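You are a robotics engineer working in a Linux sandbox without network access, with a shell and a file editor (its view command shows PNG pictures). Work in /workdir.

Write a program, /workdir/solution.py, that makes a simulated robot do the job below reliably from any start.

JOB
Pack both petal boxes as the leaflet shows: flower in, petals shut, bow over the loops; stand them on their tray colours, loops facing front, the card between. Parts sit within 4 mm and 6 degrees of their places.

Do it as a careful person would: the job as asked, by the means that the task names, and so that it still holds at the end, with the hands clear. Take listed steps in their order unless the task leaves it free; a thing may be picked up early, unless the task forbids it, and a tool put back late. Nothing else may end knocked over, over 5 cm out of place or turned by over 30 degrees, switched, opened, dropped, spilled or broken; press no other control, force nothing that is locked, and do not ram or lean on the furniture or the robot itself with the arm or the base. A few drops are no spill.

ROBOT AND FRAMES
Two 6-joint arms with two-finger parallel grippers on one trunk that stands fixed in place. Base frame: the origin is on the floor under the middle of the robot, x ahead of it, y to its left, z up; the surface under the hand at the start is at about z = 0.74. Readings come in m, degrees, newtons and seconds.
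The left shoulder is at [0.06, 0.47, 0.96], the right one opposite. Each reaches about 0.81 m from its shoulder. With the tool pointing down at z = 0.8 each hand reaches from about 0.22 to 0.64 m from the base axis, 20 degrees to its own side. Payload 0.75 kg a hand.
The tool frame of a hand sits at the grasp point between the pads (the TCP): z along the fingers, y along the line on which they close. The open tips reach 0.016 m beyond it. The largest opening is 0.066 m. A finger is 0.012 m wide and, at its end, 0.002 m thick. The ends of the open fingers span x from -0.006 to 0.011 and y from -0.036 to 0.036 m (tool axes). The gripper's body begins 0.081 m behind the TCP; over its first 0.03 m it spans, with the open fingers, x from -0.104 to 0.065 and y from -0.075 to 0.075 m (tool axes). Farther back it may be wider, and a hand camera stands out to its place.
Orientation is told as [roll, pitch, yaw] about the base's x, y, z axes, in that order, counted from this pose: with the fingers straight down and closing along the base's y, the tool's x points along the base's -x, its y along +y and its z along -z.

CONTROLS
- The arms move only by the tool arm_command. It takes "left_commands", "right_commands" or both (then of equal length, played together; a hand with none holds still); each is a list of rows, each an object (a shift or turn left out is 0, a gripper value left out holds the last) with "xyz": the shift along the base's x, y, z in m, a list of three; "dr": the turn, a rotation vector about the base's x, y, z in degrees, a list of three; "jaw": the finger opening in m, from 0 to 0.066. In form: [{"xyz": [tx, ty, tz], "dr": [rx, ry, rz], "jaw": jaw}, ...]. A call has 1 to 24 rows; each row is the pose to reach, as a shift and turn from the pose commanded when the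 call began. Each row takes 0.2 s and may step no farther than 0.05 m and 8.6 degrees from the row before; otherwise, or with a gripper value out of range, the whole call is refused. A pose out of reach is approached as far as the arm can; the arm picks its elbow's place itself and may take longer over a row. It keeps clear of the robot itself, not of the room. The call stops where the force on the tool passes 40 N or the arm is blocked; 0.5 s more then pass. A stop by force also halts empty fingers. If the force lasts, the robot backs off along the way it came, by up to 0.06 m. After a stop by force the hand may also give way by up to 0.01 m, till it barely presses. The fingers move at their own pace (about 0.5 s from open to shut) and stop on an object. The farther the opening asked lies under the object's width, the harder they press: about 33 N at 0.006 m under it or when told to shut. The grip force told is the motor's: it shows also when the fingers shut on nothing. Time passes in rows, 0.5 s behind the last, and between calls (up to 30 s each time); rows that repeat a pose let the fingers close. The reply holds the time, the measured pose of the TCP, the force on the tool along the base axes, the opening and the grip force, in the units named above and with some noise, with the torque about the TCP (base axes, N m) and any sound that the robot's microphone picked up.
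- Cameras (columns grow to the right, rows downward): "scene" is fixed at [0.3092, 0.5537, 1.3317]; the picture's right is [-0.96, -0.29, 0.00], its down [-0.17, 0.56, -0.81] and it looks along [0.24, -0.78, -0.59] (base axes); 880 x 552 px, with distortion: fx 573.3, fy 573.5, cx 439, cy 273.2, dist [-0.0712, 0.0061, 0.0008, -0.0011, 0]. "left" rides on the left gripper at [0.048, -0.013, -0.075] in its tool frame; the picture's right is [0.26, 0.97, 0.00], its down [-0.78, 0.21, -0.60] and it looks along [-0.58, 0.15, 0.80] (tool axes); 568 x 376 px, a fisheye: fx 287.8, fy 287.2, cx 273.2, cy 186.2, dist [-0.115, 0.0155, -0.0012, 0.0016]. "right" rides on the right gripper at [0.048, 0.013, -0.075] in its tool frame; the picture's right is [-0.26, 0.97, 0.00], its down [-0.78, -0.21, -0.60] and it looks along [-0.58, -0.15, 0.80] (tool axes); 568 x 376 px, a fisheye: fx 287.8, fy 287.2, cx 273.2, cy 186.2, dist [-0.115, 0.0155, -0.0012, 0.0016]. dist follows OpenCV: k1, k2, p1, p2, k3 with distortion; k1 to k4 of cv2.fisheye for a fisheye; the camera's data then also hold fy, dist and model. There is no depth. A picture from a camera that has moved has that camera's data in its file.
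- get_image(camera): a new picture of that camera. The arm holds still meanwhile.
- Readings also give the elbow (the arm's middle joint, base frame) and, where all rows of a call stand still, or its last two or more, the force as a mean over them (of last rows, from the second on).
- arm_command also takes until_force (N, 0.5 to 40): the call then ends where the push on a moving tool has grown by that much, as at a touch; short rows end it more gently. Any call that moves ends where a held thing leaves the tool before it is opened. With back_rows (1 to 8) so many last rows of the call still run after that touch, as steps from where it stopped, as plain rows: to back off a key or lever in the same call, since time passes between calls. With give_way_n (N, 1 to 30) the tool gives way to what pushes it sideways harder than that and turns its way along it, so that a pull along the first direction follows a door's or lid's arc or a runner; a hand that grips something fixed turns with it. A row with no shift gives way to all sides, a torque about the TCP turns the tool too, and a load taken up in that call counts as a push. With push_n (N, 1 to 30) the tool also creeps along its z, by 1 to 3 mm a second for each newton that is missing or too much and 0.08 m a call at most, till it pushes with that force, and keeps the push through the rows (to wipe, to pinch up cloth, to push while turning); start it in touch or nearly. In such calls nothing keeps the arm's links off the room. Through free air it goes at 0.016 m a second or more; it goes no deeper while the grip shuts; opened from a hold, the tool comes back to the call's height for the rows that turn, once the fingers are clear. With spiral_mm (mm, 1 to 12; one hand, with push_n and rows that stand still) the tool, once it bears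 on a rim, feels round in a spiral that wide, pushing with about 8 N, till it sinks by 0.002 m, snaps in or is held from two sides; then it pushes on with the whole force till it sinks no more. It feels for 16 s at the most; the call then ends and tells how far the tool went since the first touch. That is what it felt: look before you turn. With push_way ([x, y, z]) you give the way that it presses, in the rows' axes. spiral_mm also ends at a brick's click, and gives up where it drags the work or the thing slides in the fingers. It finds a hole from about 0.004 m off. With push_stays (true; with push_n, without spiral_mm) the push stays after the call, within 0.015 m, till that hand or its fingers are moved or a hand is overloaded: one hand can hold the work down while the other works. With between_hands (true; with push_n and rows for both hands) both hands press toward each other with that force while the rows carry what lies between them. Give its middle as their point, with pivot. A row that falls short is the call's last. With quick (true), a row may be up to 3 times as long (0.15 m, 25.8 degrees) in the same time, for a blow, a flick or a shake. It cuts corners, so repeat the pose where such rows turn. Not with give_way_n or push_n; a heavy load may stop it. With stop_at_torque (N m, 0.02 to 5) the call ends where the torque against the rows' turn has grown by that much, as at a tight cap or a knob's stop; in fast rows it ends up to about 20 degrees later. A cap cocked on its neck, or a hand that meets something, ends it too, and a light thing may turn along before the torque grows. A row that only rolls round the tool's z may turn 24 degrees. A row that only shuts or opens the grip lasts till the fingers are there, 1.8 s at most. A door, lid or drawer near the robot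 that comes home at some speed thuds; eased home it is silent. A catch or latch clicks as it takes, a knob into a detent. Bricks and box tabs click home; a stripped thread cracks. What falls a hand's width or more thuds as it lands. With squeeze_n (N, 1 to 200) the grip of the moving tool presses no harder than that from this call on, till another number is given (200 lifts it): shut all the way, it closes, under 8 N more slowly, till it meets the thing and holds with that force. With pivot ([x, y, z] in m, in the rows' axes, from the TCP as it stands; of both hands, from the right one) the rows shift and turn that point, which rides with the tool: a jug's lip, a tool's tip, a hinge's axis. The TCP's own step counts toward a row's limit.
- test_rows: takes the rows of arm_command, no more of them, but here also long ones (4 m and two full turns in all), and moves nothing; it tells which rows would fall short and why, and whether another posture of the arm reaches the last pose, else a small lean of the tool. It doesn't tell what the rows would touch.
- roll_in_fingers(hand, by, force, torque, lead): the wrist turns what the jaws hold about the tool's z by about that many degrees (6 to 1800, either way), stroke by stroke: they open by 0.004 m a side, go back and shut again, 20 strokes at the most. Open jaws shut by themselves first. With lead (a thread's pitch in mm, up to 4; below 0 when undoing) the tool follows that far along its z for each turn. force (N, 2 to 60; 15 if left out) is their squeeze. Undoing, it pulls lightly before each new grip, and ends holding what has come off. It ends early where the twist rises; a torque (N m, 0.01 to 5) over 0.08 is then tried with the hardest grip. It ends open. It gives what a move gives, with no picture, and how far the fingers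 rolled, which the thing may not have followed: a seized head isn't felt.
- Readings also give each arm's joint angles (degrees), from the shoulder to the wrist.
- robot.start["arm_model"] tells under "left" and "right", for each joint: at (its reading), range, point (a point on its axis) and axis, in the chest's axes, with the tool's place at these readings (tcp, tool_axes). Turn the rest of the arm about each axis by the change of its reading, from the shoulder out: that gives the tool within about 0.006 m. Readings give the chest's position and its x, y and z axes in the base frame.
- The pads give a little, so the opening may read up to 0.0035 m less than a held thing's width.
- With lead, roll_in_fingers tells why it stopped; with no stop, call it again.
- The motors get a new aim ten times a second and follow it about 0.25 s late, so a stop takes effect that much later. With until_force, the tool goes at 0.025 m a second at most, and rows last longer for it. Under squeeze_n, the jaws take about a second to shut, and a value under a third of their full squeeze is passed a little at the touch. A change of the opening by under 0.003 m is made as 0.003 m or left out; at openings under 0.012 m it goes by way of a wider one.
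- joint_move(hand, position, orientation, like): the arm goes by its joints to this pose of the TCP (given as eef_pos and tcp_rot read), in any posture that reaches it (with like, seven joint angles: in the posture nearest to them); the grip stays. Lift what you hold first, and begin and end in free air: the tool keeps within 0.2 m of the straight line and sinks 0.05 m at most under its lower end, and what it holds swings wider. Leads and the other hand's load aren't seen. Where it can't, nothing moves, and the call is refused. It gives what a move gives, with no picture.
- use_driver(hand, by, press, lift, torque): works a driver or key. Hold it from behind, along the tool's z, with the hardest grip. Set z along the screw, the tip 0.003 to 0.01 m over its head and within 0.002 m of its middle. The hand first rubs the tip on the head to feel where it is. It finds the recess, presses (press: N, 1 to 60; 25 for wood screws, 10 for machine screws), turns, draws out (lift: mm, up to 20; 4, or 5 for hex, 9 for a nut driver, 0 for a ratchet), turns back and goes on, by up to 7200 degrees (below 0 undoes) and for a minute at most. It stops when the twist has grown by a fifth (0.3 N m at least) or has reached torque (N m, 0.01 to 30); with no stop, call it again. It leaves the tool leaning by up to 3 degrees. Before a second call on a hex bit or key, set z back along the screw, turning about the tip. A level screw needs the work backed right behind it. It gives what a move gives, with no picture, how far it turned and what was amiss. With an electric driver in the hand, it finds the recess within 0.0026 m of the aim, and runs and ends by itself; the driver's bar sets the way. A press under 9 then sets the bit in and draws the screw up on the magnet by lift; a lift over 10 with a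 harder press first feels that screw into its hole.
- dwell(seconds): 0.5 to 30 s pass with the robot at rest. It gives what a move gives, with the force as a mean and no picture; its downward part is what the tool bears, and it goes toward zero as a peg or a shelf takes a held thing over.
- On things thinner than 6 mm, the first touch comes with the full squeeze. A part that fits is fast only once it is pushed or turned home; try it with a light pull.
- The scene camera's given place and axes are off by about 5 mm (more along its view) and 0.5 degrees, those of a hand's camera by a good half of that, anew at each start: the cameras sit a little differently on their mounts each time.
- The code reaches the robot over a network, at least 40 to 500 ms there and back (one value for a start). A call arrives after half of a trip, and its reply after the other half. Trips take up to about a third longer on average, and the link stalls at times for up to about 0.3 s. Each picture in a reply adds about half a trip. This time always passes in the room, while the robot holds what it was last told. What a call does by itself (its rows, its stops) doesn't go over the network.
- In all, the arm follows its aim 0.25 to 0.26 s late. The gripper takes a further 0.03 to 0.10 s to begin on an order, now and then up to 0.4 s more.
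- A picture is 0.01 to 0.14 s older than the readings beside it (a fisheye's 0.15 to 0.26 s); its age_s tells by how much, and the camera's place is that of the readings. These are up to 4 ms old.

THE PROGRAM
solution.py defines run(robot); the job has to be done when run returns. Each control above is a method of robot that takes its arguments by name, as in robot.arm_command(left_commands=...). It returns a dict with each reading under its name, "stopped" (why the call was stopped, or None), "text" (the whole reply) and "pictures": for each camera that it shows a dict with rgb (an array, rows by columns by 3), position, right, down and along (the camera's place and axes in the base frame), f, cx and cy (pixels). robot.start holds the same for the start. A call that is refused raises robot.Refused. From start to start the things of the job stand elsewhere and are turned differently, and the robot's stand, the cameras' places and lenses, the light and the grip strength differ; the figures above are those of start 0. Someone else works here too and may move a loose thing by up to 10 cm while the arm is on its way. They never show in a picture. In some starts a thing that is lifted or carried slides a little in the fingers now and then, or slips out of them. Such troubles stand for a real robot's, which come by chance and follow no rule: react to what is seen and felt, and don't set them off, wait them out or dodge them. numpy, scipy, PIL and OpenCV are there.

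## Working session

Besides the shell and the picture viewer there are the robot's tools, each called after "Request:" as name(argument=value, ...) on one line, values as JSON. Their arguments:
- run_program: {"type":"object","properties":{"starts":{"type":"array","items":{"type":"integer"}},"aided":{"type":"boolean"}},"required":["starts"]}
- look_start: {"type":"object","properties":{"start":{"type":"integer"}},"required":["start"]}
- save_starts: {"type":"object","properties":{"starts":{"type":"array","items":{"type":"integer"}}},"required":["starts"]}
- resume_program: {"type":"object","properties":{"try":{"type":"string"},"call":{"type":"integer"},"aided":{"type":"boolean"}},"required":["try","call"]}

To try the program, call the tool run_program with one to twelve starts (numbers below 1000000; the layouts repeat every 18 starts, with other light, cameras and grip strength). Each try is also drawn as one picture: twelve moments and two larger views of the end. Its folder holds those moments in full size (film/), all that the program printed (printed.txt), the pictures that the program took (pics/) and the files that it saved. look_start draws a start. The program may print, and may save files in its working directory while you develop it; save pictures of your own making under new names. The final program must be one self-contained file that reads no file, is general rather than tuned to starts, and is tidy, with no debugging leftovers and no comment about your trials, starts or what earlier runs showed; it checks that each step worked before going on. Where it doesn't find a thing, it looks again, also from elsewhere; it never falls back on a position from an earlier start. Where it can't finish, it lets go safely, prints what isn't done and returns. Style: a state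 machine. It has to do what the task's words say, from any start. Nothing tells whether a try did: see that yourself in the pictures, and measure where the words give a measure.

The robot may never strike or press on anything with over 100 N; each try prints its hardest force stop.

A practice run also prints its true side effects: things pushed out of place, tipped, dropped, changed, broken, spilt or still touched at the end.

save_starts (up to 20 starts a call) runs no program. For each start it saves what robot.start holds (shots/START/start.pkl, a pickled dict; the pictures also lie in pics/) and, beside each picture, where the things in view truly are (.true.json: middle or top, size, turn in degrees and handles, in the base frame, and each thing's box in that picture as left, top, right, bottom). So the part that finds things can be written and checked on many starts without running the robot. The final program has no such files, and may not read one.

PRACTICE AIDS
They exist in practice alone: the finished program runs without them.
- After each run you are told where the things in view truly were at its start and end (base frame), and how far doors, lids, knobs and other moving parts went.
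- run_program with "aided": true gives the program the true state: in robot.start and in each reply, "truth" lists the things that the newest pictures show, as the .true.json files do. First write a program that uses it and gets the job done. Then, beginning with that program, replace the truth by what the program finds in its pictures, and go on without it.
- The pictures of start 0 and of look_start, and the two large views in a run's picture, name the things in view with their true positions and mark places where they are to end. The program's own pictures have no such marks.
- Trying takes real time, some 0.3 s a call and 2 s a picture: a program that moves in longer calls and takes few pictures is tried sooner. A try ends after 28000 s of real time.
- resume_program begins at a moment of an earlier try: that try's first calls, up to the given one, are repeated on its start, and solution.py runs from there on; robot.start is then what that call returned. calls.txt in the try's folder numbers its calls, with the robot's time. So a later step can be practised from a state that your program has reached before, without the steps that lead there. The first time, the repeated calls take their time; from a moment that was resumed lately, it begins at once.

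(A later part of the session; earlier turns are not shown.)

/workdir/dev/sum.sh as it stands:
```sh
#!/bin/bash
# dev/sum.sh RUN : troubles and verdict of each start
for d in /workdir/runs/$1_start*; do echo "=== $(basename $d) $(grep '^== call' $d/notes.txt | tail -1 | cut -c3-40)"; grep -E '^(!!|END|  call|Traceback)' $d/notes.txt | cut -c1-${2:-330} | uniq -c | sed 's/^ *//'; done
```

Request:
run_program(starts=[144,145,146,147,148,149,150,157,159], aided=true)

```text
start 144: the program ran to its end; ended at 811 s after 445 calls; force stops 0; side effects: none; picture: runs/064_start144/film.png
truly, at the start (base frame, m): wooden favour tray middle [0.557, -0.152, 0.749], turned -61.0 degrees; green favour box middle [0.342, 0.002, 0.74], turned -27.0 degrees; yellow wax rose middle [0.522, 0.126, 0.755], turned 118.0 degrees; ribbon bow middle [0.312, 0.101, 0.746], turned 142.0 degrees; pink favour box middle [0.367, -0.254, 0.74], turned -5.0 degrees; purple wax peony middle [0.341, -0.43, 0.75], turned 173.0 degrees; ribbon bow middle [0.454, -0.452, 0.746], turned 91.0 degrees; greeting card middle [0.631, -0.399, 0.773], turned -58.0 degrees; green box front loop petal middle [0.292, 0.028, 0.757], turned to 72.0 degrees (shut 0.0, open 70.0); green box right petal middle [0.319, -0.043, 0.752], turned to 72.0 degrees (shut 0.0, open 70.0); green box back loop petal middle [0.393, -0.024, 0.757], turned to 72.0 degrees (shut 0.0, open 70.0); green box left petal middle [0.365, 0.047, 0.752], turned to 72.0 degrees (shut 0.0, open 70.0); pink box left petal middle [0.372, -0.204, 0.752], turned to 72.0 degrees (shut 0.0, open 70.0); pink box front loop petal middle [0.311, -0.249, 0.757], turned to 72.0 degrees (shut 0.0, open 70.0); pink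 box right petal middle [0.363, -0.304, 0.752], turned to 72.0 degrees (shut 0.0, open 70.0); pink box back loop petal middle [0.424, -0.259, 0.757], turned to 72.0 degrees (shut 0.0, open 70.0)
truly, at the end (base frame, m): wooden favour tray middle [0.337, 0.002, 0.749], turned -89.0 degrees; green favour box middle [0.335, 0.092, 0.746], turned -175.0 degrees; yellow wax rose middle [0.335, 0.092, 0.762], turned 63.0 degrees; ribbon bow middle [0.337, 0.092, 0.81], turned 5.0 degrees; pink favour box middle [0.338, -0.088, 0.746], turned 177.0 degrees; purple wax peony middle [0.337, -0.087, 0.757], turned -129.0 degrees; ribbon bow middle [0.337, -0.088, 0.81], turned 177.0 degrees; greeting card middle [0.337, 0.003, 0.771], turned -88.0 degrees; green wax tablet middle [0.409, 0.475, 0.785], turned -90.0 degrees; yellow wax tablet middle [0.409, 0.555, 0.785], turned -90.0 degrees; tablet holder middle [0.449, 0.515, 0.75], turned -90.0 degrees; pink box left petal middle [0.336, -0.114, 0.772], turned to 4.8 degrees (shut 0.0, open 70.0); green box right petal middle [0.333, 0.119, 0.772], turned to 4.9 degrees (shut 0.0, open 70.0); pink box back loop petal middle [0.317, -0.087, 0.779], turned to -0.0 degrees (shut 0.0, open 70.0); green box back loop petal middle [0.314, 0.09, 0.779], turned to -0.0 degrees (shut 0.0, open 70.0); pink box front loop petal middle [0.359, -0.089, 0.779], turned to -0.0 degrees (shut 0.0, open 70.0)
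truly, parts that move: green box front loop petal turns from 0 (shut) to 70 (open) degrees: 72 at the start, -0 to 72 on the way, -0 at the end; green box right petal turns from 0 (shut) to 70 (open) degrees: 72 at the start, -0 to 72.9 on the way, 4.9 at the end; green box back loop petal turns from 0 (shut) to 70 (open) degrees: 72 at the start, -0 to 72 on the way, -0 at the end; green box left petal turns from 0 (shut) to 70 (open) degrees: 72 at the start, -0 to 84 on the way, 4.9 at the end; pink box left petal turns from 0 (shut) to 70 (open) degrees: 72 at the start, -0 to 73.1 on the way, 4.8 at the end; pink box front loop petal turns from 0 (shut) to 70 (open) degrees: 72 at the start, -0 to 72 on the way, -0 at the end; pink box right petal turns from 0 (shut) to 70 (open) degrees: 72 at the start, -0 to 84 on the way, 5 at the end; pink box back loop petal turns from 0 (shut) to 70 (open) degrees: 72 at the start, -0 to 72 on the way, -0 at the end

start 145: the program ran to its end; ended at 634 s after 405 calls; force stops 0; side effects: none; picture: runs/064_start145/film.png
truly, at the start (base frame, m): wooden favour tray middle [0.492, -0.032, 0.749], turned -88.0 degrees; green favour box middle [0.292, 0.112, 0.74], turned 114.0 degrees; yellow wax rose middle [0.465, 0.148, 0.755], turned 100.0 degrees; ribbon bow middle [0.297, 0.232, 0.746], turned -26.0 degrees; pink favour box middle [0.36, -0.079, 0.74], turned -93.0 degrees; purple wax peony middle [0.218, -0.264, 0.75], turned 77.0 degrees; ribbon bow middle [0.267, -0.403, 0.746], turned 141.0 degrees; greeting card middle [0.415, -0.261, 0.773], turned -78.0 degrees; card holder middle [0.415, -0.261, 0.75], turned -78.0 degrees; green box front loop petal middle [0.315, 0.06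, 0.757], turned to 72.1 degrees (shut 0.0, open 70.0); pink box back loop petal middle [0.357, -0.136, 0.757], turned to 72.1 degrees (shut 0.0, open 70.0); green box left petal middle [0.246, 0.091, 0.752], turned to 72.2 degrees (shut 0.0, open 70.0); pink box front loop petal middle [0.363, -0.022, 0.757], turned to 72.1 degrees (shut 0.0, open 70.0); green box right petal middle [0.338, 0.133, 0.752], turned to 72.2 degrees (shut 0.0, open 70.0); green box back loop petal middle [0.269, 0.164, 0.757], turned to 72.1 degrees (shut 0.0, open 70.0); pink box right petal middle [0.309, -0.076, 0.752], turned to 72.2 degrees (shut 0.0, open 70.0)
truly, at the end (base frame, m): wooden favour tray middle [0.338, -0.002, 0.749], turned -91.0 degrees; green favour box middle [0.339, 0.088, 0.746], turned 3.0 degrees; yellow wax rose middle [0.34, 0.088, 0.762], turned -46.0 degrees; ribbon bow middle [0.338, 0.088, 0.81], turned -177.0 degrees; pink favour box middle [0.337, -0.092, 0.746], turned 175.0 degrees; purple wax peony middle [0.337, -0.093, 0.757], turned 102.0 degrees; ribbon bow middle [0.336, -0.092, 0.81], turned -5.0 degrees; greeting card middle [0.338, -0.001, 0.771], turned -90.0 degrees; green wax tablet middle [0.359, 0.575, 0.785], turned -90.0 degrees; pink wax tablet middle [0.439, 0.575, 0.785], turned -90.0 degrees; yellow wax tablet middle [0.359, 0.655, 0.785], turned -90.0 degrees; tablet holder middle [0.399, 0.615, 0.75], turned -90.0 degrees; card holder middle [0.415, -0.261, 0.75], turned -78.0 degrees; blue wax tablet middle [0.439, 0.655, 0.785], turned -90.0 degrees; pink box left petal middle [0.335, -0.119, 0.772], turned to 4.8 degrees (shut 0.0, open 70.0); green box left petal middle [0.338, 0.114, 0.772], turned to 5.0 degrees (shut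 0.0, open 70.0)
truly, parts that move: green box front loop petal turns from 0 (shut) to 70 (open) degrees: 72.1 at the start, -0 to 72.1 on the way, -0 at the end; pink box back loop petal turns from 0 (shut) to 70 (open) degrees: 72.1 at the start, -0 to 72.1 on the way, -0 at the end; green box left petal turns from 0 (shut) to 70 (open) degrees: 72.2 at the start, -0 to 73.2 on the way, 5 at the end; pink box front loop petal turns from 0 (shut) to 70 (open) degrees: 72.1 at the start, -0 to 72.1 on the way, -0 at the end; green box right petal turns from 0 (shut) to 70 (open) degrees: 72.2 at the start, -0 to 84 on the way, 4.9 at the end; green box back loop petal turns from 0 (shut) to 70 (open) degrees: 72.1 at the start, -0 to 72.1 on the way, -0 at the end; pink box right petal turns from 0 (shut) to 70 (open) degrees: 72.2 at the start, -0 to 84 on the way, 5 at the end; pink box left petal turns from 0 (shut) to 70 (open) degrees: 72.2 at the start, -0 to 73.3 on the way, 4.8 at the end

start 146: the program ran to its end; ended at 858 s after 437 calls; force stops 0; side effects: none; picture: runs/064_start146/film.png
truly, at the start (base frame, m): wooden favour tray middle [0.494, -0.03, 0.749], turned -90.0 degrees; green favour box middle [0.343, 0.115, 0.74], turned 18.0 degrees; yellow wax rose middle [0.437, 0.32, 0.755], turned 142.0 degrees; ribbon bow middle [0.369, 0.027, 0.746], turned -159.0 degrees; pink favour box middle [0.303, -0.093, 0.74], turned 171.0 degrees; purple wax peony middle [0.377, -0.043, 0.75], turned 18.0 degrees; ribbon bow middle [0.287, -0.26, 0.746], turned -86.0 degrees; greeting card middle [0.477, -0.262, 0.773], turned -110.0 degrees; pink box left petal middle [0.296, -0.143, 0.752], turned to 72.2 degrees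 (shut 0.0, open 70.0); pink box front loop petal middle [0.36, -0.102, 0.757], turned to 72.1 degrees (shut 0.0, open 70.0); pink box back loop petal middle [0.247, -0.085, 0.757], turned to 72.1 degrees (shut 0.0, open 70.0); green box front loop petal middle [0.288, 0.097, 0.757], turned to 72.1 degrees (shut 0.0, open 70.0); green box left petal middle [0.327, 0.163, 0.752], turned to 72.2 degrees (shut 0.0, open 70.0); green box back loop petal middle [0.397, 0.132, 0.757], turned to 72.1 degrees (shut 0.0, open 70.0); pink box right petal middle [0.311, -0.043, 0.752], turned to 72.2 degrees (shut 0.0, open 70.0); green box right petal middle [0.358, 0.067, 0.752], turned to 72.2 degrees (shut 0.0, open 70.0)
truly, at the end (base frame, m): wooden favour tray middle [0.337, -0.003, 0.749], turned -90.0 degrees; green favour box middle [0.337, 0.087, 0.746], turned -176.0 degrees; yellow wax rose middle [0.338, 0.087, 0.762], turned 57.0 degrees; ribbon bow middle [0.338, 0.087, 0.81], turned 4.0 degrees; pink favour box middle [0.337, -0.093, 0.746], turned -4.0 degrees; purple wax peony middle [0.337, -0.093, 0.757], turned 72.0 degrees; ribbon bow middle [0.338, -0.093, 0.81], turned -4.0 degrees; greeting card middle [0.337, -0.002, 0.771], turned -89.0 degrees; green wax tablet middle [0.359, 0.575, 0.785], turned -90.0 degrees; brass finial middle [0.239, 0.58, 0.755], turned -90.0 degrees; pink wax tablet middle [0.439, 0.575, 0.785], turned -90.0 degrees; yellow wax tablet middle [0.359, 0.655, 0.785], turned -90.0 degrees; tablet holder middle [0.399, 0.615, 0.75], turned -90.0 degrees; blue wax tablet middle [0.439, 0.655, 0.785], turned -90.0 degrees; card holder middle [0.477, -0.262, 0.75], turned -110.0 degrees; pink box right petal middle [0.335, -0.119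, 0.772], turned to 5.7 degrees (shut 0.0, open 70.0)
truly, parts that move: pink box left petal turns from 0 (shut) to 70 (open) degrees: 72.2 at the start, -0 to 84 on the way, 5.2 at the end; pink box front loop petal turns from 0 (shut) to 70 (open) degrees: 72.1 at the start, -0 to 72.1 on the way, -0 at the end; pink box back loop petal turns from 0 (shut) to 70 (open) degrees: 72.1 at the start, -0 to 72.1 on the way, -0 at the end; green box front loop petal turns from 0 (shut) to 70 (open) degrees: 72.1 at the start, -0 to 72.1 on the way, -0 at the end; green box left petal turns from 0 (shut) to 70 (open) degrees: 72.2 at the start, -0 to 84 on the way, 4.4 at the end; green box back loop petal turns from 0 (shut) to 70 (open) degrees: 72.1 at the start, -0 to 72.1 on the way, -0 at the end; pink box right petal turns from 0 (shut) to 70 (open) degrees: 72.2 at the start, -0 to 72.9 on the way, 5.7 at the end; green box right petal turns from 0 (shut) to 70 (open) degrees: 72.2 at the start, -0 to 72.5 on the way, 5.4 at the end

start 147: the program ran to its end; ended at 766 s after 417 calls; force stops 0; side effects: none; picture: runs/064_start147/film.png
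truly, at the start (base frame, m): wooden favour tray middle [0.494, -0.023, 0.749], turned -95.0 degrees; green favour box middle [0.306, 0.024, 0.74], turned -69.0 degrees; yellow wax rose middle [0.447, 0.285, 0.755], turned -87.0 degrees; ribbon bow middle [0.355, 0.15, 0.746], turned -103.0 degrees; pink favour box middle [0.377, -0.151, 0.74], turned -25.0 degrees; purple wax peony middle [0.427, -0.308, 0.75], turned -86.0 degrees; ribbon bow middle [0.291, -0.333, 0.746], turned 29.0 degrees; greeting card middle [0.512, -0.321, 0.773], turned -96.0 degrees; green box front loop petal middle [0.285, 0.077, 0.757], turned to 72.1 degrees (shut 0.0, open 70.0); green box left petal middle [0.353, 0.042, 0.752], turned to 72.2 degrees (shut 0.0, open 70.0); green box right petal middle [0.259, 0.006, 0.752], turned to 72.2 degrees (shut 0.0, open 70.0); green box back loop petal middle [0.326, -0.029, 0.757], turned to 72.1 degrees (shut 0.0, open 70.0); pink box front loop petal middle [0.325, -0.127, 0.757], turned to 72.1 degrees (shut 0.0, open 70.0); pink box right petal middle [0.355, -0.197, 0.752], turned to 72.2 degrees (shut 0.0, open 70.0); pink box back loop petal middle [0.428, -0.175, 0.757], turned to 72.1 degrees (shut 0.0, open 70.0); pink box left petal middle [0.398, -0.106, 0.752], turned to 72.2 degrees (shut 0.0, open 70.0)
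truly, at the end (base frame, m): wooden favour tray middle [0.332, -0.001, 0.749], turned -90.0 degrees; green favour box middle [0.333, 0.089, 0.746], turned -176.0 degrees; yellow wax rose middle [0.333, 0.089, 0.762], turned 168.0 degrees; ribbon bow middle [0.331, 0.089, 0.81], turned -176.0 degrees; pink favour box middle [0.332, -0.091, 0.746], turned 176.0 degrees; purple wax peony middle [0.332, -0.091, 0.757], turned -29.0 degrees; ribbon bow middle [0.331, -0.09, 0.81], turned 176.0 degrees; greeting card middle [0.332, 0.0, 0.771], turned -89.0 degrees; green wax tablet middle [0.359, 0.575, 0.785], turned -90.0 degrees; pink wax tablet middle [0.439, 0.575, 0.785], turned -90.0 degrees; yellow wax tablet middle [0.359, 0.655, 0.785], turned -90.0 degrees; tablet holder middle [0.399, 0.615, 0.75], turned -90.0 degrees; blue wax tablet middle [0.439, 0.655, 0.785], turned -90.0 degrees; card holder middle [0.512, -0.321, 0.75], turned -97.0 degrees; pink box left petal middle [0.331, -0.118, 0.772], turned to 5.6 degrees (shut 0.0, open 70.0); green box right petal middle [0.331, 0.116, 0.772], turned to 5.6 degrees (shut 0.0, open 70.0)
truly, parts that move: green box front loop petal turns from 0 (shut) to 70 (open) degrees: 72.1 at the start, -0 to 72.1 on the way, -0 at the end; green box left petal turns from 0 (shut) to 70 (open) degrees: 72.2 at the start, -0 to 84 on the way, 4.3 at the end; green box right petal turns from 0 (shut) to 70 (open) degrees: 72.2 at the start, -0 to 73.1 on the way, 5.6 at the end; green box back loop petal turns from 0 (shut) to 70 (open) degrees: 72.1 at the start, -0 to 72.1 on the way, -0 at the end; pink box front loop petal turns from 0 (shut) to 70 (open) degrees: 72.1 at the start, -0 to 72.1 on the way, -0 at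 the end; pink box right petal turns from 0 (shut) to 70 (open) degrees: 72.2 at the start, -0 to 84 on the way, 4.2 at the end; pink box back loop petal turns from 0 (shut) to 70 (open) degrees: 72.1 at the start, -0 to 72.1 on the way, -0 at the end; pink box left petal turns from 0 (shut) to 70 (open) degrees: 72.2 at the start, -0 to 72.8 on the way, 5.6 at the end
FLOWER: the grip on the rose is 0 mm wide

start 148: the program ran to its end; ended at 552 s after 332 calls; force stops 0; side effects: none; picture: runs/064_start148/film.png
truly, at the start (base frame, m): wooden favour tray middle [0.52, -0.048, 0.749], turned -96.0 degrees; green favour box middle [0.335, 0.046, 0.74], turned -70.0 degrees; yellow wax rose middle [0.365, 0.196, 0.755], turned 17.0 degrees; ribbon bow middle [0.503, 0.259, 0.746], turned -86.0 degrees; pink favour box middle [0.408, -0.22, 0.74], turned -58.0 degrees; purple wax peony middle [0.326, -0.136, 0.75], turned 133.0 degrees; ribbon bow middle [0.411, -0.083, 0.746], turned -37.0 degrees; greeting card middle [0.541, -0.324, 0.773], turned -104.0 degrees; pink box front loop petal middle [0.378, -0.172, 0.757], turned to 72.1 degrees (shut 0.0, open 70.0); pink box right petal middle [0.366, -0.247, 0.752], turned to 72.2 degrees (shut 0.0, open 70.0); pink box left petal middle [0.451, -0.193, 0.752], turned to 72.2 degrees (shut 0.0, open 70.0); pink box back loop petal middle [0.439, -0.268, 0.757], turned to 72.1 degrees (shut 0.0, open 70.0); green box front loop petal middle [0.315, 0.099, 0.757], turned to 72.1 degrees (shut 0.0, open 70.0); green box left petal middle [0.382, 0.063, 0.752], turned to 72.2 degrees (shut 0.0, open 70.0); green box right petal middle [0.287, 0.028, 0.752], turned to 72.2 degrees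 (shut 0.0, open 70.0); green box back loop petal middle [0.354, -0.008, 0.757], turned to 72.1 degrees (shut 0.0, open 70.0)
truly, at the end (base frame, m): wooden favour tray middle [0.331, 0.002, 0.749], turned -90.0 degrees; green favour box middle [0.331, 0.091, 0.746], turned -90.0 degrees; yellow wax rose middle [0.331, 0.092, 0.762], turned 16.0 degrees; ribbon bow middle [0.503, 0.259, 0.746], turned -86.0 degrees; pink favour box middle [0.332, -0.087, 0.75], turned 90.0 degrees; purple wax peony middle [0.332, -0.087, 0.76], turned 103.0 degrees; ribbon bow middle [0.376, -0.396, 0.746], turned -37.0 degrees; greeting card middle [0.541, -0.324, 0.773], turned -104.0 degrees; green box front loop petal middle [0.331, 0.122, 0.78], turned to 16.7 degrees (shut 0.0, open 70.0); green box back loop petal middle [0.331, 0.068, 0.78], turned to 4.2 degrees (shut 0.0, open 70.0); green box left petal middle [0.361, 0.092, 0.772], turned to 12.8 degrees (shut 0.0, open 70.0); green box right petal middle [0.299, 0.091, 0.771], turned to 17.5 degrees (shut 0.0, open 70.0); pink box back loop petal middle [0.332, -0.058, 0.783], turned to 12.7 degrees (shut 0.0, open 70.0); pink box right petal middle [0.364, -0.087, 0.775], turned to 17.3 degrees (shut 0.0, open 70.0); pink box left petal middle [0.297, -0.087, 0.774], turned to 25.0 degrees (shut 0.0, open 70.0); pink box front loop petal middle [0.332, -0.121, 0.783], turned to 22.7 degrees (shut 0.0, open 70.0)
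truly, parts that move: pink box front loop petal turns from 0 (shut) to 70 (open) degrees: 72.1 at the start, 22.7 to 76.7 on the way, 22.7 at the end; pink box right petal turns from 0 (shut) to 70 (open) degrees: 72.2 at the start, 17.3 to 84 on the way, 17.3 at the end; pink box left petal turns from 0 (shut) to 70 (open) degrees: 72.2 at the start, 25 to 72.9 on the way, 25 at the end; pink box back loop petal turns from 0 (shut) to 70 (open) degrees: 72.1 at the start, 12.7 to 79.1 on the way, 12.7 at the end; green box front loop petal turns from 0 (shut) to 70 (open) degrees: 72.1 at the start, 16.7 to 72.1 on the way, 16.7 at the end; green box left petal turns from 0 (shut) to 70 (open) degrees: 72.2 at the start, 12.8 to 84 on the way, 12.8 at the end; green box right petal turns from 0 (shut) to 70 (open) degrees: 72.2 at the start, 17.5 to 72.4 on the way, 17.5 at the end; green box back loop petal turns from 0 (shut) to 70 (open) degrees: 72.1 at the start, 4.2 to 72.1 on the way, 4.2 at the end
SHUT: the green box does not show on the tray
SHUT: the green box does not show on the tray
SHUT: the green box does not show on the tray
SHUT: the green box does not show on the tray
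SHUT: the green box does not show on the tray

start 149: the program ran to its end; ended at 792 s after 499 calls; force stops 0; side effects: none; picture: runs/064_start149/film.png
truly, at the start (base frame, m): wooden favour tray middle [0.487, -0.017, 0.749], turned -86.0 degrees; green favour box middle [0.302, 0.021, 0.74], turned -6.0 degrees; yellow wax rose middle [0.399, 0.183, 0.755], turned -36.0 degrees; ribbon bow middle [0.537, 0.184, 0.746], turned 5.0 degrees; pink favour box middle [0.362, -0.145, 0.74], turned -160.0 degrees; purple wax peony middle [0.271, -0.295, 0.75], turned 83.0 degrees; ribbon bow middle [0.37, -0.247, 0.746], turned 8.0 degrees; greeting card middle [0.479, -0.275, 0.773], turned -95.0 degrees; card holder middle [0.479, -0.275, 0.75], turned -95.0 degrees; pink box left petal middle [0.38, -0.193, 0.752], turned to 72.2 degrees (shut 0.0, open 70.0); green box left petal middle [0.307, 0.072, 0.752], turned to 72.2 degrees (shut 0.0, open 70.0); pink box front loop petal middle [0.416, -0.126, 0.757], turned to 72.1 degrees (shut 0.0, open 70.0); green box back loop petal middle [0.359, 0.016, 0.757], turned to 72.1 degrees (shut 0.0, open 70.0); green box front loop petal middle [0.246, 0.027, 0.757], turned to 72.1 degrees (shut 0.0, open 70.0); favour box leaflet middle [0.669, -0.128, 0.873], turned -86.0 degrees; pink box back loop petal middle [0.309, -0.165, 0.757], turned to 72.1 degrees (shut 0.0, open 70.0)
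truly, at the end (base frame, m): wooden favour tray middle [0.335, -0.004, 0.749], turned -94.0 degrees; green favour box middle [0.342, 0.086, 0.746], turned 180.0 degrees; yellow wax rose middle [0.349, 0.087, 0.762], turned -159.0 degrees; ribbon bow middle [0.341, 0.086, 0.81], turned 179.0 degrees; pink favour box middle [0.328, -0.094, 0.746], turned -8.0 degrees; purple wax peony middle [0.328, -0.091, 0.757], turned -165.0 degrees; ribbon bow middle [0.327, -0.093, 0.81], turned 172.0 degrees; greeting card middle [0.335, -0.004, 0.771], turned -93.0 degrees; pink wax tablet middle [0.439, 0.575, 0.785], turned -90.0 degrees; tablet holder middle [0.399, 0.615, 0.75], turned -90.0 degrees; blue wax tablet middle [0.439, 0.655, 0.785], turned -90.0 degrees; card holder middle [0.477, -0.276, 0.75], turned -96.0 degrees; pink box right petal middle [0.325, -0.12, 0.772], turned to 4.8 degrees (shut 0.0, open 70.0); green box right petal middle [0.342, 0.112, 0.772], turned to 4.8 degrees (shut 0.0, open 70.0); pink box front loop petal middle [0.307, -0.091, 0.779], turned to -0.0 degrees (shut 0.0, open 70.0); pink box back loop petal middle [0.349, -0.097, 0.779], turned to -0.0 degrees (shut 0.0, open 70.0)
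truly, parts that move: pink box left petal turns from 0 (shut) to 70 (open) degrees: 72.2 at the start, -0 to 84 on the way, 5 at the end; green box left petal turns from 0 (shut) to 70 (open) degrees: 72.2 at the start, -0 to 84 on the way, 4.9 at the end; pink box front loop petal turns from 0 (shut) to 70 (open) degrees: 72.1 at the start, -0 to 72.1 on the way, -0 at the end; green box back loop petal turns from 0 (shut) to 70 (open) degrees: 72.1 at the start, -0 to 72.1 on the way, -0 at the end; green box front loop petal turns from 0 (shut) to 70 (open) degrees: 72.1 at the start, -0 to 80.3 on the way, -0 at the end; pink box back loop petal turns from 0 (shut) to 70 (open) degrees: 72.1 at the start, -0 to 72.1 on the way, -0 at the end; green box right petal turns from 0 (shut) to 70 (open) degrees: 72.2 at the start, -0 to 84 on the way, 4.8 at the end; pink box right petal turns from 0 (shut) to 70 (open) degrees: 72.2 at the start, -0 to 84 on the way, 4.8 at the end
STAND: the gaps between the petals do not show

start 150: the program ran to its end; ended at 879 s after 514 calls; force stops 0; side effects: none; picture: runs/064_start150/film.png
truly, at the start (base frame, m): wooden favour tray middle [0.538, -0.063, 0.749], turned -84.0 degrees; green favour box middle [0.378, 0.114, 0.74], turned -67.0 degrees; yellow wax rose middle [0.419, -0.038, 0.755], turned -23.0 degrees; ribbon bow middle [0.328, 0.003, 0.746], turned -176.0 degrees; pink favour box middle [0.31, -0.083, 0.74], turned -105.0 degrees; purple wax peony middle [0.429, -0.343, 0.75], turned 62.0 degrees; ribbon bow middle [0.529, -0.287, 0.746], turned -4.0 degrees; greeting card middle [0.622, -0.273, 0.773], turned -97.0 degrees; pink box front loop petal middle [0.324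, -0.028, 0.757], turned to 72.1 degrees (shut 0.0, open 70.0); pink box back loop petal middle [0.295, -0.138, 0.757], turned to 72.1 degrees (shut 0.0, open 70.0); green box right petal middle [0.332, 0.094, 0.752], turned to 72.2 degrees (shut 0.0, open 70.0); green box back loop petal middle [0.4, 0.062, 0.757], turned to 72.1 degrees (shut 0.0, open 70.0); pink box right petal middle [0.261, -0.07, 0.752], turned to 72.2 degrees (shut 0.0, open 70.0); pink box left petal middle [0.358, -0.096, 0.752], turned to 72.2 degrees (shut 0.0, open 70.0); green box front loop petal middle [0.355, 0.166, 0.757], turned to 72.1 degrees (shut 0.0, open 70.0); green box left petal middle [0.424, 0.134, 0.752], turned to 72.2 degrees (shut 0.0, open 70.0)
truly, at the end (base frame, m): wooden favour tray middle [0.334, -0.003, 0.749], turned -91.0 degrees; green favour box middle [0.335, 0.087, 0.746], turned -177.0 degrees; ribbon bow middle [0.336, 0.087, 0.81], turned 3.0 degrees; pink favour box middle [0.332, -0.093, 0.746], turned -5.0 degrees; purple wax peony middle [0.331, -0.091, 0.757], turned 110.0 degrees; ribbon bow middle [0.331, -0.092, 0.81], turned 175.0 degrees; greeting card middle [0.334, -0.002, 0.771], turned -90.0 degrees; green wax tablet middle [0.409, 0.525, 0.785], turned -90.0 degrees; yellow wax tablet middle [0.409, 0.605, 0.785], turned -90.0 degrees; tablet holder middle [0.449, 0.565, 0.75], turned -90.0 degrees; pink box right petal middle [0.33, -0.119, 0.772], turned to 4.8 degrees (shut 0.0, open 70.0); green box right petal middle [0.334, 0.114, 0.772], turned to 5.1 degrees (shut 0.0, open 70.0); pink box front loop petal middle [0.311, -0.091, 0.779], turned to -0.0 degrees (shut 0.0, open 70.0); pink box back loop petal middle [0.354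, -0.094, 0.779], turned to -0.0 degrees (shut 0.0, open 70.0); green box back loop petal middle [0.314, 0.086, 0.779], turned to -0.0 degrees (shut 0.0, open 70.0); green box front loop petal middle [0.357, 0.088, 0.779], turned to -0.0 degrees (shut 0.0, open 70.0)
truly, parts that move: pink box front loop petal turns from 0 (shut) to 70 (open) degrees: 72.1 at the start, -0 to 72.1 on the way, -0 at the end; pink box back loop petal turns from 0 (shut) to 70 (open) degrees: 72.1 at the start, -0 to 72.1 on the way, -0 at the end; green box right petal turns from 0 (shut) to 70 (open) degrees: 72.2 at the start, -0 to 84 on the way, 5.1 at the end; green box back loop petal turns from 0 (shut) to 70 (open) degrees: 72.1 at the start, -0 to 72.1 on the way, -0 at the end; pink box right petal turns from 0 (shut) to 70 (open) degrees: 72.2 at the start, -0 to 73 on the way, 4.8 at the end; pink box left petal turns from 0 (shut) to 70 (open) degrees: 72.2 at the start, -0 to 84 on the way, 4.9 at the end; green box front loop petal turns from 0 (shut) to 70 (open) degrees: 72.1 at the start, -0 to 72.1 on the way, -0 at the end; green box left petal turns from 0 (shut) to 70 (open) degrees: 72.2 at the start, -0 to 84 on the way, 5.2 at the end

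start 157: the program ran to its end; ended at 389 s after 191 calls; force stops 0; side effects: none; picture: runs/064_start157/film.png
truly, at the start (base frame, m): wooden favour tray middle [0.473, -0.048, 0.749], turned -81.0 degrees; green favour box middle [0.283, 0.049, 0.74], turned -90.0 degrees; yellow wax rose middle [0.554, 0.172, 0.755], turned 83.0 degrees; ribbon bow middle [0.311, 0.233, 0.746], turned 119.0 degrees; pink favour box middle [0.345, -0.138, 0.74], turned -7.0 degrees; purple wax peony middle [0.262, -0.308, 0.75], turned -2.0 degrees; ribbon bow middle [0.268, -0.214, 0.746], turned -7.0 degrees; greeting card middle [0.433, -0.258, 0.773], turned -92.0 degrees; green box front loop petal middle [0.283, 0.105, 0.757], turned to 72.1 degrees (shut 0.0, open 70.0); green box left petal middle [0.333, 0.049, 0.752], turned to 72.2 degrees (shut 0.0, open 70.0); green box back loop petal middle [0.283, -0.008, 0.757], turned to 72.1 degrees (shut 0.0, open 70.0); green box right petal middle [0.233, 0.049, 0.752], turned to 72.2 degrees (shut 0.0, open 70.0); pink box right petal middle [0.339, -0.188, 0.752], turned to 72.0 degrees (shut 0.0, open 70.0); pink box back loop petal middle [0.401, -0.145, 0.757], turned to 72.0 degrees (shut 0.0, open 70.0); pink box front loop petal middle [0.289, -0.132, 0.757], turned to 72.0 degrees (shut 0.0, open 70.0); card holder middle [0.433, -0.258, 0.75], turned -92.0 degrees
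truly, at the end (base frame, m): wooden favour tray middle [0.335, -0.007, 0.749], turned -92.0 degrees; green favour box middle [0.336, 0.081, 0.752], turned -91.0 degrees; yellow wax rose middle [0.338, 0.081, 0.767], turned 112.0 degrees; ribbon bow middle [0.311, 0.233, 0.746], turned 119.0 degrees; pink favour box middle [0.345, -0.375, 0.74], turned 0.0 degrees; purple wax peony middle [0.262, -0.308, 0.75], turned -2.0 degrees; ribbon bow middle [0.248, -0.231, 0.746], turned -7.0 degrees; greeting card middle [0.433, -0.258, 0.773], turned -92.0 degrees; green box front loop petal middle [0.342, 0.114, 0.785], turned to 20.3 degrees (shut 0.0, open 70.0); green box back loop petal middle [0.34, 0.055, 0.785], turned to 7.6 degrees (shut 0.0, open 70.0); green box right petal middle [0.292, 0.082, 0.774], turned to 59.6 degrees (shut 0.0, open 70.0); green box left petal middle [0.373, 0.08, 0.772], turned to 21.3 degrees (shut 0.0, open 70.0); pink box front loop petal middle [0.289, -0.375, 0.758], turned to 71.4 degrees (shut 0.0, open 70.0); pink box right petal middle [0.345, -0.425, 0.752], turned to 71.7 degrees (shut 0.0, open 70.0); pink box back loop petal middle [0.402, -0.376, 0.758], turned to 71.4 degrees (shut 0.0, open 70.0); pink box left petal middle [0.346, -0.325, 0.752], turned to 72.7 degrees (shut 0.0, open 70.0)
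truly, parts that move: green box front loop petal turns from 0 (shut) to 70 (open) degrees: 72.1 at the start, 20.3 to 72.1 on the way, 20.3 at the end; green box left petal turns from 0 (shut) to 70 (open) degrees: 72.2 at the start, 21.3 to 84 on the way, 21.3 at the end; green box back loop petal turns from 0 (shut) to 70 (open) degrees: 72.1 at the start, 7.6 to 72.1 on the way, 7.6 at the end; green box right petal turns from 0 (shut) to 70 (open) degrees: 72.2 at the start, 55.3 to 73.2 on the way, 59.6 at the end; pink box right petal turns from 0 (shut) to 70 (open) degrees: 72 at the start, 69.7 to 84 on the way, 71.7 at the end; pink box back loop petal turns from 0 (shut) to 70 (open) degrees: 72 at the start, 71.4 to 72 on the way, 71.4 at the end; pink box front loop petal turns from 0 (shut) to 70 (open) degrees: 72 at the start, 71.4 to 72 on the way, 71.4 at the end; pink box left petal turns from 0 (shut) to 70 (open) degrees: 72 at the start, 72 to 72.7 on the way, 72.7 at the end
SINK: the green box does not show in its pocket
SINK: the green box does not show on the tray
SINK: the green box does not show on the tray
SINK: the green box does not show on the tray
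SINK: the green box does not show on the tray

start 159: the program ran to its end; ended at 668 s after 415 calls; force stops 0; side effects: none; picture: runs/064_start159/film.png
truly, at the start (base frame, m): wooden favour tray middle [0.594, -0.03, 0.749], turned -90.0 degrees; green favour box middle [0.326, -0.006, 0.74], turned -100.0 degrees; yellow wax rose middle [0.476, -0.049, 0.755], turned 175.0 degrees; ribbon bow middle [0.463, 0.188, 0.746], turned -11.0 degrees; pink favour box middle [0.463, -0.158, 0.74], turned -157.0 degrees; purple wax peony middle [0.443, -0.294, 0.75], turned -14.0 degrees; ribbon bow middle [0.352, -0.14, 0.746], turned -84.0 degrees; greeting card middle [0.584, -0.303, 0.773], turned -111.0 degrees; green box front loop petal middle [0.335, 0.05, 0.757], turned to 72.1 degrees (shut 0.0, open 70.0); pink box back loop petal middle [0.411, -0.18, 0.757], turned to 72.1 degrees (shut 0.0, open 70.0); pink box left petal middle [0.482, -0.205, 0.752], turned to 72.2 degrees (shut 0.0, open 70.0); green box right petal middle [0.276, 0.002, 0.752], turned to 72.2 degrees (shut 0.0, open 70.0); green box left petal middle [0.376, -0.015, 0.752], turned to 72.2 degrees (shut 0.0, open 70.0); green box back loop petal middle [0.316, -0.062, 0.757], turned to 72.1 degrees (shut 0.0, open 70.0); card holder middle [0.584, -0.303, 0.75], turned -111.0 degrees; pink box right petal middle [0.444, -0.112, 0.752], turned to 72.2 degrees (shut 0.0, open 70.0)
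truly, at the end (base frame, m): wooden favour tray middle [0.335, -0.001, 0.749], turned -91.0 degrees; green favour box middle [0.337, 0.089, 0.746], turned 3.0 degrees; yellow wax rose middle [0.337, 0.089, 0.762], turned 119.0 degrees; ribbon bow middle [0.338, 0.089, 0.81], turned -177.0 degrees; pink favour box middle [0.333, -0.091, 0.746], turned -5.0 degrees; purple wax peony middle [0.334, -0.092, 0.757], turned 41.0 degrees; ribbon bow middle [0.332, -0.09, 0.81], turned -5.0 degrees; greeting card middle [0.335, 0.0, 0.771], turned -90.0 degrees; brass finial middle [0.339, 0.58, 0.755], turned -90.0 degrees; green wax tablet middle [0.459, 0.575, 0.785], turned -90.0 degrees; yellow wax tablet middle [0.459, 0.655, 0.785], turned -90.0 degrees; pink wax tablet middle [0.539, 0.575, 0.785], turned -90.0 degrees; tablet holder middle [0.499, 0.615, 0.75], turned -90.0 degrees; blue wax tablet middle [0.539, 0.655, 0.785], turned -90.0 degrees; pink box right petal middle [0.33, -0.117, 0.772], turned to 5.3 degrees (shut 0.0, open 70.0); green box left petal middle [0.336, 0.116, 0.772], turned to 4.8 degrees (shut 0.0, open 70.0)
truly, parts that move: green box front loop petal turns from 0 (shut) to 70 (open) degrees: 72.1 at the start, -0 to 72.1 on the way, -0 at the end; pink box back loop petal turns from 0 (shut) to 70 (open) degrees: 72.1 at the start, -0 to 72.1 on the way, -0 at the end; pink box left petal turns from 0 (shut) to 70 (open) degrees: 72.2 at the start, -0 to 84 on the way, 4.6 at the end; green box right petal turns from 0 (shut) to 70 (open) degrees: 72.2 at the start, -0 to 84 on the way, 5.1 at the end; green box left petal turns from 0 (shut) to 70 (open) degrees: 72.2 at the start, -0 to 84 on the way, 4.8 at the end; green box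 back loop petal turns from 0 (shut) to 70 (open) degrees: 72.1 at the start, -0 to 72.1 on the way, -0 at the end; pink box right petal turns from 0 (shut) to 70 (open) degrees: 72.2 at the start, -0 to 73.5 on the way, 5.3 at the end; pink box front loop petal turns from 0 (shut) to 70 (open) degrees: 72.1 at the start, -0 to 72.1 on the way, -0 at the end
```

```bash
cd /workdir; dev/sum.sh 064
```

```text
=== 064_start144  call 444 t 810 real 1042 FINISH  -> E
1 END tray [0.337, 0.002] -89 | g [0, 0] z6 yaw 4 tilt 0 [-0.0, 4.9, -0.0, 4.9] fl [0, 0] z16 t0 bow [0, 2] z64 y0 t4 | p [0, -1] z6 yaw -4 tilt 0 [-0.0, 4.8, -0.0, 5.0] fl [-1, -1] z11 t0 bow [0, -1] z64 y0 t4 | card [-1, 0] z31 y1 t0
=== 064_start145  call 404 t 633 real 872 FINISH  -> EN
1 END tray [0.338, -0.002] -91 | g [0, -1] z6 yaw 4 tilt 0 [-0.0, 5.0, -0.0, 4.9] fl [0, 1] z16 t0 bow [0, -1] z64 y0 t4 | p [0, 1] z6 yaw -4 tilt 0 [-0.0, 4.8, -0.0, 5.0] fl [1, 0] z11 t0 bow [0, -1] z64 y0 t4 | card [-1, 0] z31 y1 t0
=== 064_start146  call 436 t 857 real 1103 FINISH  -> E
1 END tray [0.337, -0.003] -90 | g [0, 0] z6 yaw 4 tilt 0 [-0.0, 4.4, -0.0, 5.4] fl [0, 1] z16 t0 bow [0, 1] z64 y0 t4 | p [0, 0] z6 yaw -4 tilt 0 [-0.0, 5.2, -0.0, 5.7] fl [0, 0] z11 t0 bow [0, 1] z64 y0 t4 | card [-1, 0] z31 y1 t0
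=== 064_start147  call 416 t 766 real 993 FINISH  -> EN
1 !! FLOWER: the grip on the rose is 0 mm wide
1 END tray [0.332, -0.001] -90 | g [0, 1] z6 yaw 4 tilt 0 [-0.0, 4.3, -0.0, 5.6] fl [0, 0] z16 t0 bow [0, -2] z64 y0 t4 | p [0, 0] z6 yaw -4 tilt 0 [-0.0, 5.6, -0.0, 4.2] fl [0, 0] z11 t0 bow [-1, -1] z64 y0 t4 | card [-1, 0] z31 y1 t0
=== 064_start148  call 331 t 551 real 708 SHUT  -> FINI
5 !! SHUT: the green box does not show on the tray
1 END tray [0.331, 0.002] -90 | g [1, 0] z6 yaw -90 tilt 0 [4.2, 12.8, 16.7, 17.5] fl [-1, 0] z16 t0 bow [-168, 172] z0 y4 t0 | p [-1, 1] z10 yaw -90 tilt 1 [12.7, 25.0, 22.7, 17.3] fl [0, 0] z10 t1 bow [309, 44] z-4 y53 t0 | card [326, 210] z33 y-14 t0
=== 064_start149  call 498 t 792 real 1129 FINISH  -> E
1 !! STAND: the gaps between the petals do not show
1 END tray [0.335, -0.004] -94 | g [0, 1] z6 yaw 4 tilt 0 [-0.0, 4.9, -0.0, 4.8] fl [-1, 7] z16 t0 bow [0, -1] z64 y-1 t3 | p [0, -1] z6 yaw -4 tilt 0 [-0.0, 5.0, -0.0, 4.8] fl [-3, 0] z11 t0 bow [-1, -1] z64 y0 t4 | card [0, 0] z31 y1 t0
=== 064_start150  call 513 t 878 real 1142 FINISH  -> E
1 END tray [0.334, -0.003] -91 | g [0, -1] z6 yaw 4 tilt 0 [-0.0, 5.2, -0.0, 5.1] fl [-1, 0] z16 t0 bow [0, 1] z64 y0 t4 | p [0, 0] z6 yaw -4 tilt 0 [-0.0, 4.9, -0.0, 4.8] fl [-2, -1] z11 t0 bow [-1, -1] z64 y0 t3 | card [-1, 0] z31 y1 t0
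=== 064_start157  call 190 t 386 real 458 SINK green ->
1 !! SINK: the green box does not show in its pocket
4 !! SINK: the green box does not show on the tray
1 END tray [0.335, -0.007] -92 | g [2, -2] z12 yaw -89 tilt 8 [7.6, 21.3, 20.3, 59.6] fl [0, 2] z15 t8 bow [-151, -30] z-6 y30 t0 | p [277, 23] z0 yaw 2 tilt 0 [71.4, 72.7, 71.4, 71.7] fl [-64, -85] z10 t0 bow [-141, -102] z6 y-7 t0 | card [247, 107] z33 y0 t0
=== 064_start159  call 414 t 668 real 861 FINISH  -> EN
1 END tray [0.335, -0.001] -91 | g [0, 0] z6 yaw 4 tilt 0 [-0.0, 4.8, -0.0, 5.1] fl [0, 0] z16 t0 bow [0, 1] z64 y0 t4 | p [0, 0] z6 yaw -4 tilt 0 [-0.0, 4.6, -0.0, 5.3] fl [1, 1] z11 t0 bow [-1, -1] z64 y0 t4 | card [-1, 0] z31 y1 t0
```

```bash
cd /workdir; grep -n "SINK green" runs/064_start148/notes.txt; sed -n '/FLOWER green/,$p' runs/064_start148/notes.txt | grep -v "^== .*\(SURVEY\|FETCH\)" | cut -c1-220 | head -50; cat tmp/v.py
```

```text
37:== call 186 t 317 real 394 SINK green -> SET_OUT
== call 174 t 294 real 368 FLOWER green -> SINK
  c178 l green box: fit 100 sight 99 sur 1 [335.9  89.6 757.6 -90.8   0.3  -0.2  63.2  63.2  63.5  69. ] true [330  93 756] yaw -90.0 tilt 0.0 [62.1, 63.2, 62.1, 68.7]
  c186 l green box: fit 93 sight 94 sur 2 [335.1  89.4 749.1 -90.9   0.2  -0.3   9.   18.3  23.7  23.6] true [330  92 749] yaw -90.0 tilt 0.0 [7.5, 17.1, 23.5, 23.2]
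  c186 l green box: fit 93 sight 93 sur 9 [335.2  89.4 750.3 -90.8   0.2  -0.3   9.5  18.3  23.4  23.5] true [330  92 749] yaw -90.0 tilt 0.0 [7.5, 17.1, 23.5, 23.2]
  c186 l green box: fit 14 sight 92 sur 0 [334.9  89.9 755.1 -90.9  -0.1  -0.   55.   54.3  54.3  54.3] true [330  92 749] yaw -90.0 tilt 0.0 [7.5, 17.1, 23.5, 23.2]
== call 186 t 317 real 394 SINK green -> SET_OUT
  c190 r pink box: fit 100 sight 67 sur 0 [ 298.  -300.5  740.    -0.    -0.    -0.    71.7   72.6   71.8   68.9] true [ 297 -298  740] yaw 1.0 tilt 0.0 [71.5, 72.3, 71.5, 68.6]
  c197 r tray: fit 100 sight 40 sur 0 [333.1   0.  740.1 -91.   -0.   -0. ] true [329   3 749] yaw -90.0 tilt 0.0 
  c207 r pink box: fit 100 sight 63 sur 1 [327.4 -90.7 756.8  88.4  -0.5   0.9  71.6  72.7  70.4  67.5] true [326 -89 757] yaw 89.0 tilt 1.0 [71.0, 72.7, 69.0, 67.1]
  c207 r tray: fit 43 sight 35 sur 0 [333.3   0.  740.1 -91.   -0.   -0. ] true [329   3 749] yaw -90.0 tilt 0.0 
  c210 r pink box: fit 100 sight 62 sur 0 [327.4 -90.7 756.8  88.4  -0.5   1.1  71.6  72.7  69.8  67.3] true [326 -89 757] yaw 89.0 tilt 1.0 [71.0, 72.7, 69.0, 67.1]
  c217 r tray: fit 100 sight 32 sur 1 [333.6  -0.  740.  -90.9  -0.   -0. ] true [331   2 749] yaw -90.0 tilt 0.0 
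  c227 r pink box: fit 100 sight 77 sur 3 [335.6 -89.7 759.8  89.2   0.2  -0.9  77.   73.6  74.1  77.8] true [336 -88 758] yaw 90.0 tilt 2.0 [77.7, 72.2, 75.4, 78.6]
  c227 r tray: fit 8 sight 62 sur 0 [333.3  -0.1 740.1 -90.9  -0.   -0. ] true [331   2 749] yaw -90.0 tilt 0.0 
  c230 r pink box: fit 100 sight 65 sur 0 [335.6 -89.6 759.9  89.2   0.1  -1.3  77.7  73.2  75.2  78.3] true [336 -88 758] yaw 90.0 tilt 2.0 [77.7, 72.2, 75.4, 78.6]
  c237 r tray: fit 83 sight 36 sur 1 [333.5  -0.1 740.  -90.8  -0.   -0. ] true [331   2 749] yaw -90.0 tilt 0.0 
  c245 r pink box: fit 99 sight 57 sur 2 [330.4 -89.8 758.7  90.7  -0.1   0.1  74.4  72.9  75.   78.6] true [330 -88 757] yaw 91.0 tilt 0.0 [74.8, 72.0, 70.2, 78.2]
  c245 r tray: fit 57 sight 35 sur 1 [333.8   0.3 740.1 -90.8  -0.   -0. ] true [331   2 749] yaw -90.0 tilt 0.0 
== call 245 t 403 real 522 SET_OUT pink -> FLOWER
  c248 r peony: fit 100 sight 100 sur 0 [ 400.5 -222.9  740.     0.    -0.     0. ] true [ 399 -219  750] yaw 134.0 tilt 0.0 
  c255 r pink box: fit 100 sight 61 sur 2 [331.2 -89.7 758.4  90.8   0.1   0.1  75.9  73.8  71.1  78.4] true [330 -88 757] yaw 91.0 tilt 0.0 [74.8, 72.0, 70.2, 78.2]
  c255 r peony: fit 88 sight 92 sur 0 [ -5.1  -0.  -19.3  -0.   -0.    0. ] true [328 -86 834] yaw 134.0 tilt 0.0 
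  c265 r pink box: fit 100 sight 98 sur 0 [331.3 -89.9 758.4  90.8   0.4   0.3  75.9  73.9  70.8  78.3] true [330 -88 757] yaw 91.0 tilt 0.0 [74.6, 72.0, 70.1, 78.0]
  c265 r peony: fit 100 sight 100 sur 0 [330.8 -89.4 759.9   0.1   0.1  -0.1] true [330 -88 767] yaw 104.0 tilt 0.0 
== call 265 t 432 real 560 FLOWER pink -> SINK
  c268 r pink box: fit 100 sight 97 sur 1 [331.7 -90.  758.2  90.8   0.4   0.2  76.1  72.6  70.9  78.8] true [330 -88 757] yaw 91.0 tilt 0.0 [74.6, 72.0, 70.1, 78.0]
  c276 r pink box: fit 26 sight 99 sur 2 [333.4 -89.  749.   89.9  -0.6   0.6  21.7  26.9  22.   21.1] true [332 -87 753] yaw 90.0 tilt 0.0 [41.6, 47.8, 42.4, 43.7]
  c276 r pink box: fit 79 sight 99 sur 11 [333.1 -90.1 752.5  89.7  -0.4   0.2  32.2  48.5  42.9  43.7] true [332 -87 753] yaw 90.0 tilt 0.0 [41.6, 47.8, 42.4, 43.7]
  c276 r pink box: fit 98 sight 97 sur 7 [333.2 -89.7 754.7  89.8   0.2  -0.2  42.1  47.9  42.5  43.5] true [332 -87 753] yaw 90.0 tilt 0.0 [41.6, 47.8, 42.4, 43.7]
  c284 r pink box: fit 95 sight 99 sur 2 [333.3 -89.8 748.9  89.9  -0.3   0.   13.2  25.6  22.9  18.2] true [332 -87 750] yaw 90.0 tilt 1.0 [12.7, 25.0, 22.7, 17.3]
  c284 r pink box: fit 96 sight 99 sur 6 [333.3 -89.7 749.8  89.9  -0.3  -0.1  13.2  25.5  22.7  18.3] true [332 -87 750] yaw 90.0 tilt 1.0 [12.7, 25.0, 22.7, 17.3]
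  c284 r pink box: fit 17 sight 96 sur 0 [332.9 -90.3 755.4  90.   -0.   -0.1  55.   52.2  53.7  54.2] true [332 -87 750] yaw 90.0 tilt 1.0 [12.7, 25.0, 22.7, 17.3]
== call 284 t 465 real 605 SINK pink -> SHUT
  c287 r pink box: fit 93 sight 99 sur 0 [333.2 -89.7 749.9  89.9  -0.4  -0.   13.1  25.3  22.8  18.3] true [332 -87 750] yaw 90.0 tilt 1.0 [12.7, 25.0, 22.7, 17.3]
  c290 l green box: fit 54 sight 89 sur 6 [335.5  89.4 748.8 -89.8   0.3  -0.3   8.5  13.7  26.8  17.2] true [331  91 746] yaw -90.0 tilt 0.0 [4.2, 12.8, 16.7, 17.5]
  c290 l green box: fit 36 sight 94 sur 2 [334.9  89.7 749.  -90.7   0.3  -0.3  10.2  16.2  27.8  24. ] true [331  91 746] yaw -90.0 tilt 0.0 [4.2, 12.8, 16.7, 17.5]
  c290 l green box: fit 57 sight 89 sur 6 [336.3  89.6 748.7 -89.3   0.2  -0.3   8.9  13.8  29.1  17.1] true [331  91 746] yaw -90.0 tilt 0.0 [4.2, 12.8, 16.7, 17.5]
!! SHUT: the green box does not show on the tray
== call 290 t 474 real 616 SHUT  -> RECOVER
  c300 r pink box: fit 97 sight 100 sur 0 [333.3 -89.6 749.8  90.   -0.4  -0.1  12.7  25.3  22.8  17.7] true [332 -87 750] yaw 90.0 tilt 1.0 [12.7, 25.0, 22.7, 17.3]
  c303 l green box: fit 54 sight 84 sur 4 [335.4  89.4 748.9 -89.7   0.4  -0.3   7.8  13.7  29.8  16.5] true [331  91 746] yaw -90.0 tilt 0.0 [4.2, 12.8, 16.7, 17.5]
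  c303 l green box: fit 37 sight 91 sur 1 [335.   89.7 748.9 -90.5   0.3  -0.3  10.4  15.8  29.3  24. ] true [331  91 746] yaw -90.0 tilt 0.0 [4.2, 12.8, 16.7, 17.5]
  c303 l green box: fit 55 sight 85 sur 4 [336.2  89.1 748.8 -89.3   0.3  -0.4   7.4  13.7  30.3  17. ] true [331  91 746] yaw -90.0 tilt 0.0 [4.2, 12.8, 16.7, 17.5]
!! SHUT: the green box does not show on the tray
== call 303 t 500 real 647 SHUT  -> RECOVER
  c313 l green box: fit 58 sight 86 sur 3 [335.4  89.2 748.8 -89.5   0.4  -0.3   7.1  13.8  30.1  16.9] true [331  91 746] yaw -90.0 tilt 0.0 [4.2, 12.8, 16.7, 17.5]
  c313 l green box: fit 39 sight 92 sur 1 [334.9  89.7 748.9 -90.5   0.3  -0.3  10.   15.9  29.   24. ] true [331  91 746] yaw -90.0 tilt 0.0 [4.2, 12.8, 16.7, 17.5]
  c313 l green box: fit 59 sight 87 sur 2 [335.9  89.1 748.8 -89.2   0.3  -0.4   7.1  13.7  30.2  17. ] true [331  91 746] yaw -90.0 tilt 0.0 [4.2, 12.8, 16.7, 17.5]
!! SHUT: the green box does not show on the tray
== call 313 t 519 real 670 SHUT  -> RECOVER
exec(open('/workdir/tmp/pre.py').read())
_C={}
def get(run,tag):
    if run not in _C: _C[run]=pics(run)
    L,P=_C[run]; e=[e for e in P if e[2].startswith(tag+' ')][0]; p,v=state(L,e); return p,v,e
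def draw(im,v,n,val,pose,col=(0,0,255)):
    for s in looks_of(n,val,pose[0]).values():
        m=v.draw(s[0],pose,1)>127; cv2.drawContours(im,cv2.findContours(m.astype(np.uint8),cv2.RETR_LIST,cv2.CHAIN_APPROX_NONE)[0],-1,col,1)
def grid(ims,n):
    ims=[cv2.resize(i,ims[0].shape[1::-1]) for i in ims]; ims+=[ims[0]*0]*(-len(ims)%n); cv2.imwrite('/workdir/tmp/s.png',np.vstack([np.hstack(ims[i:i+n]) for i in range(0,len(ims),n)]))
```

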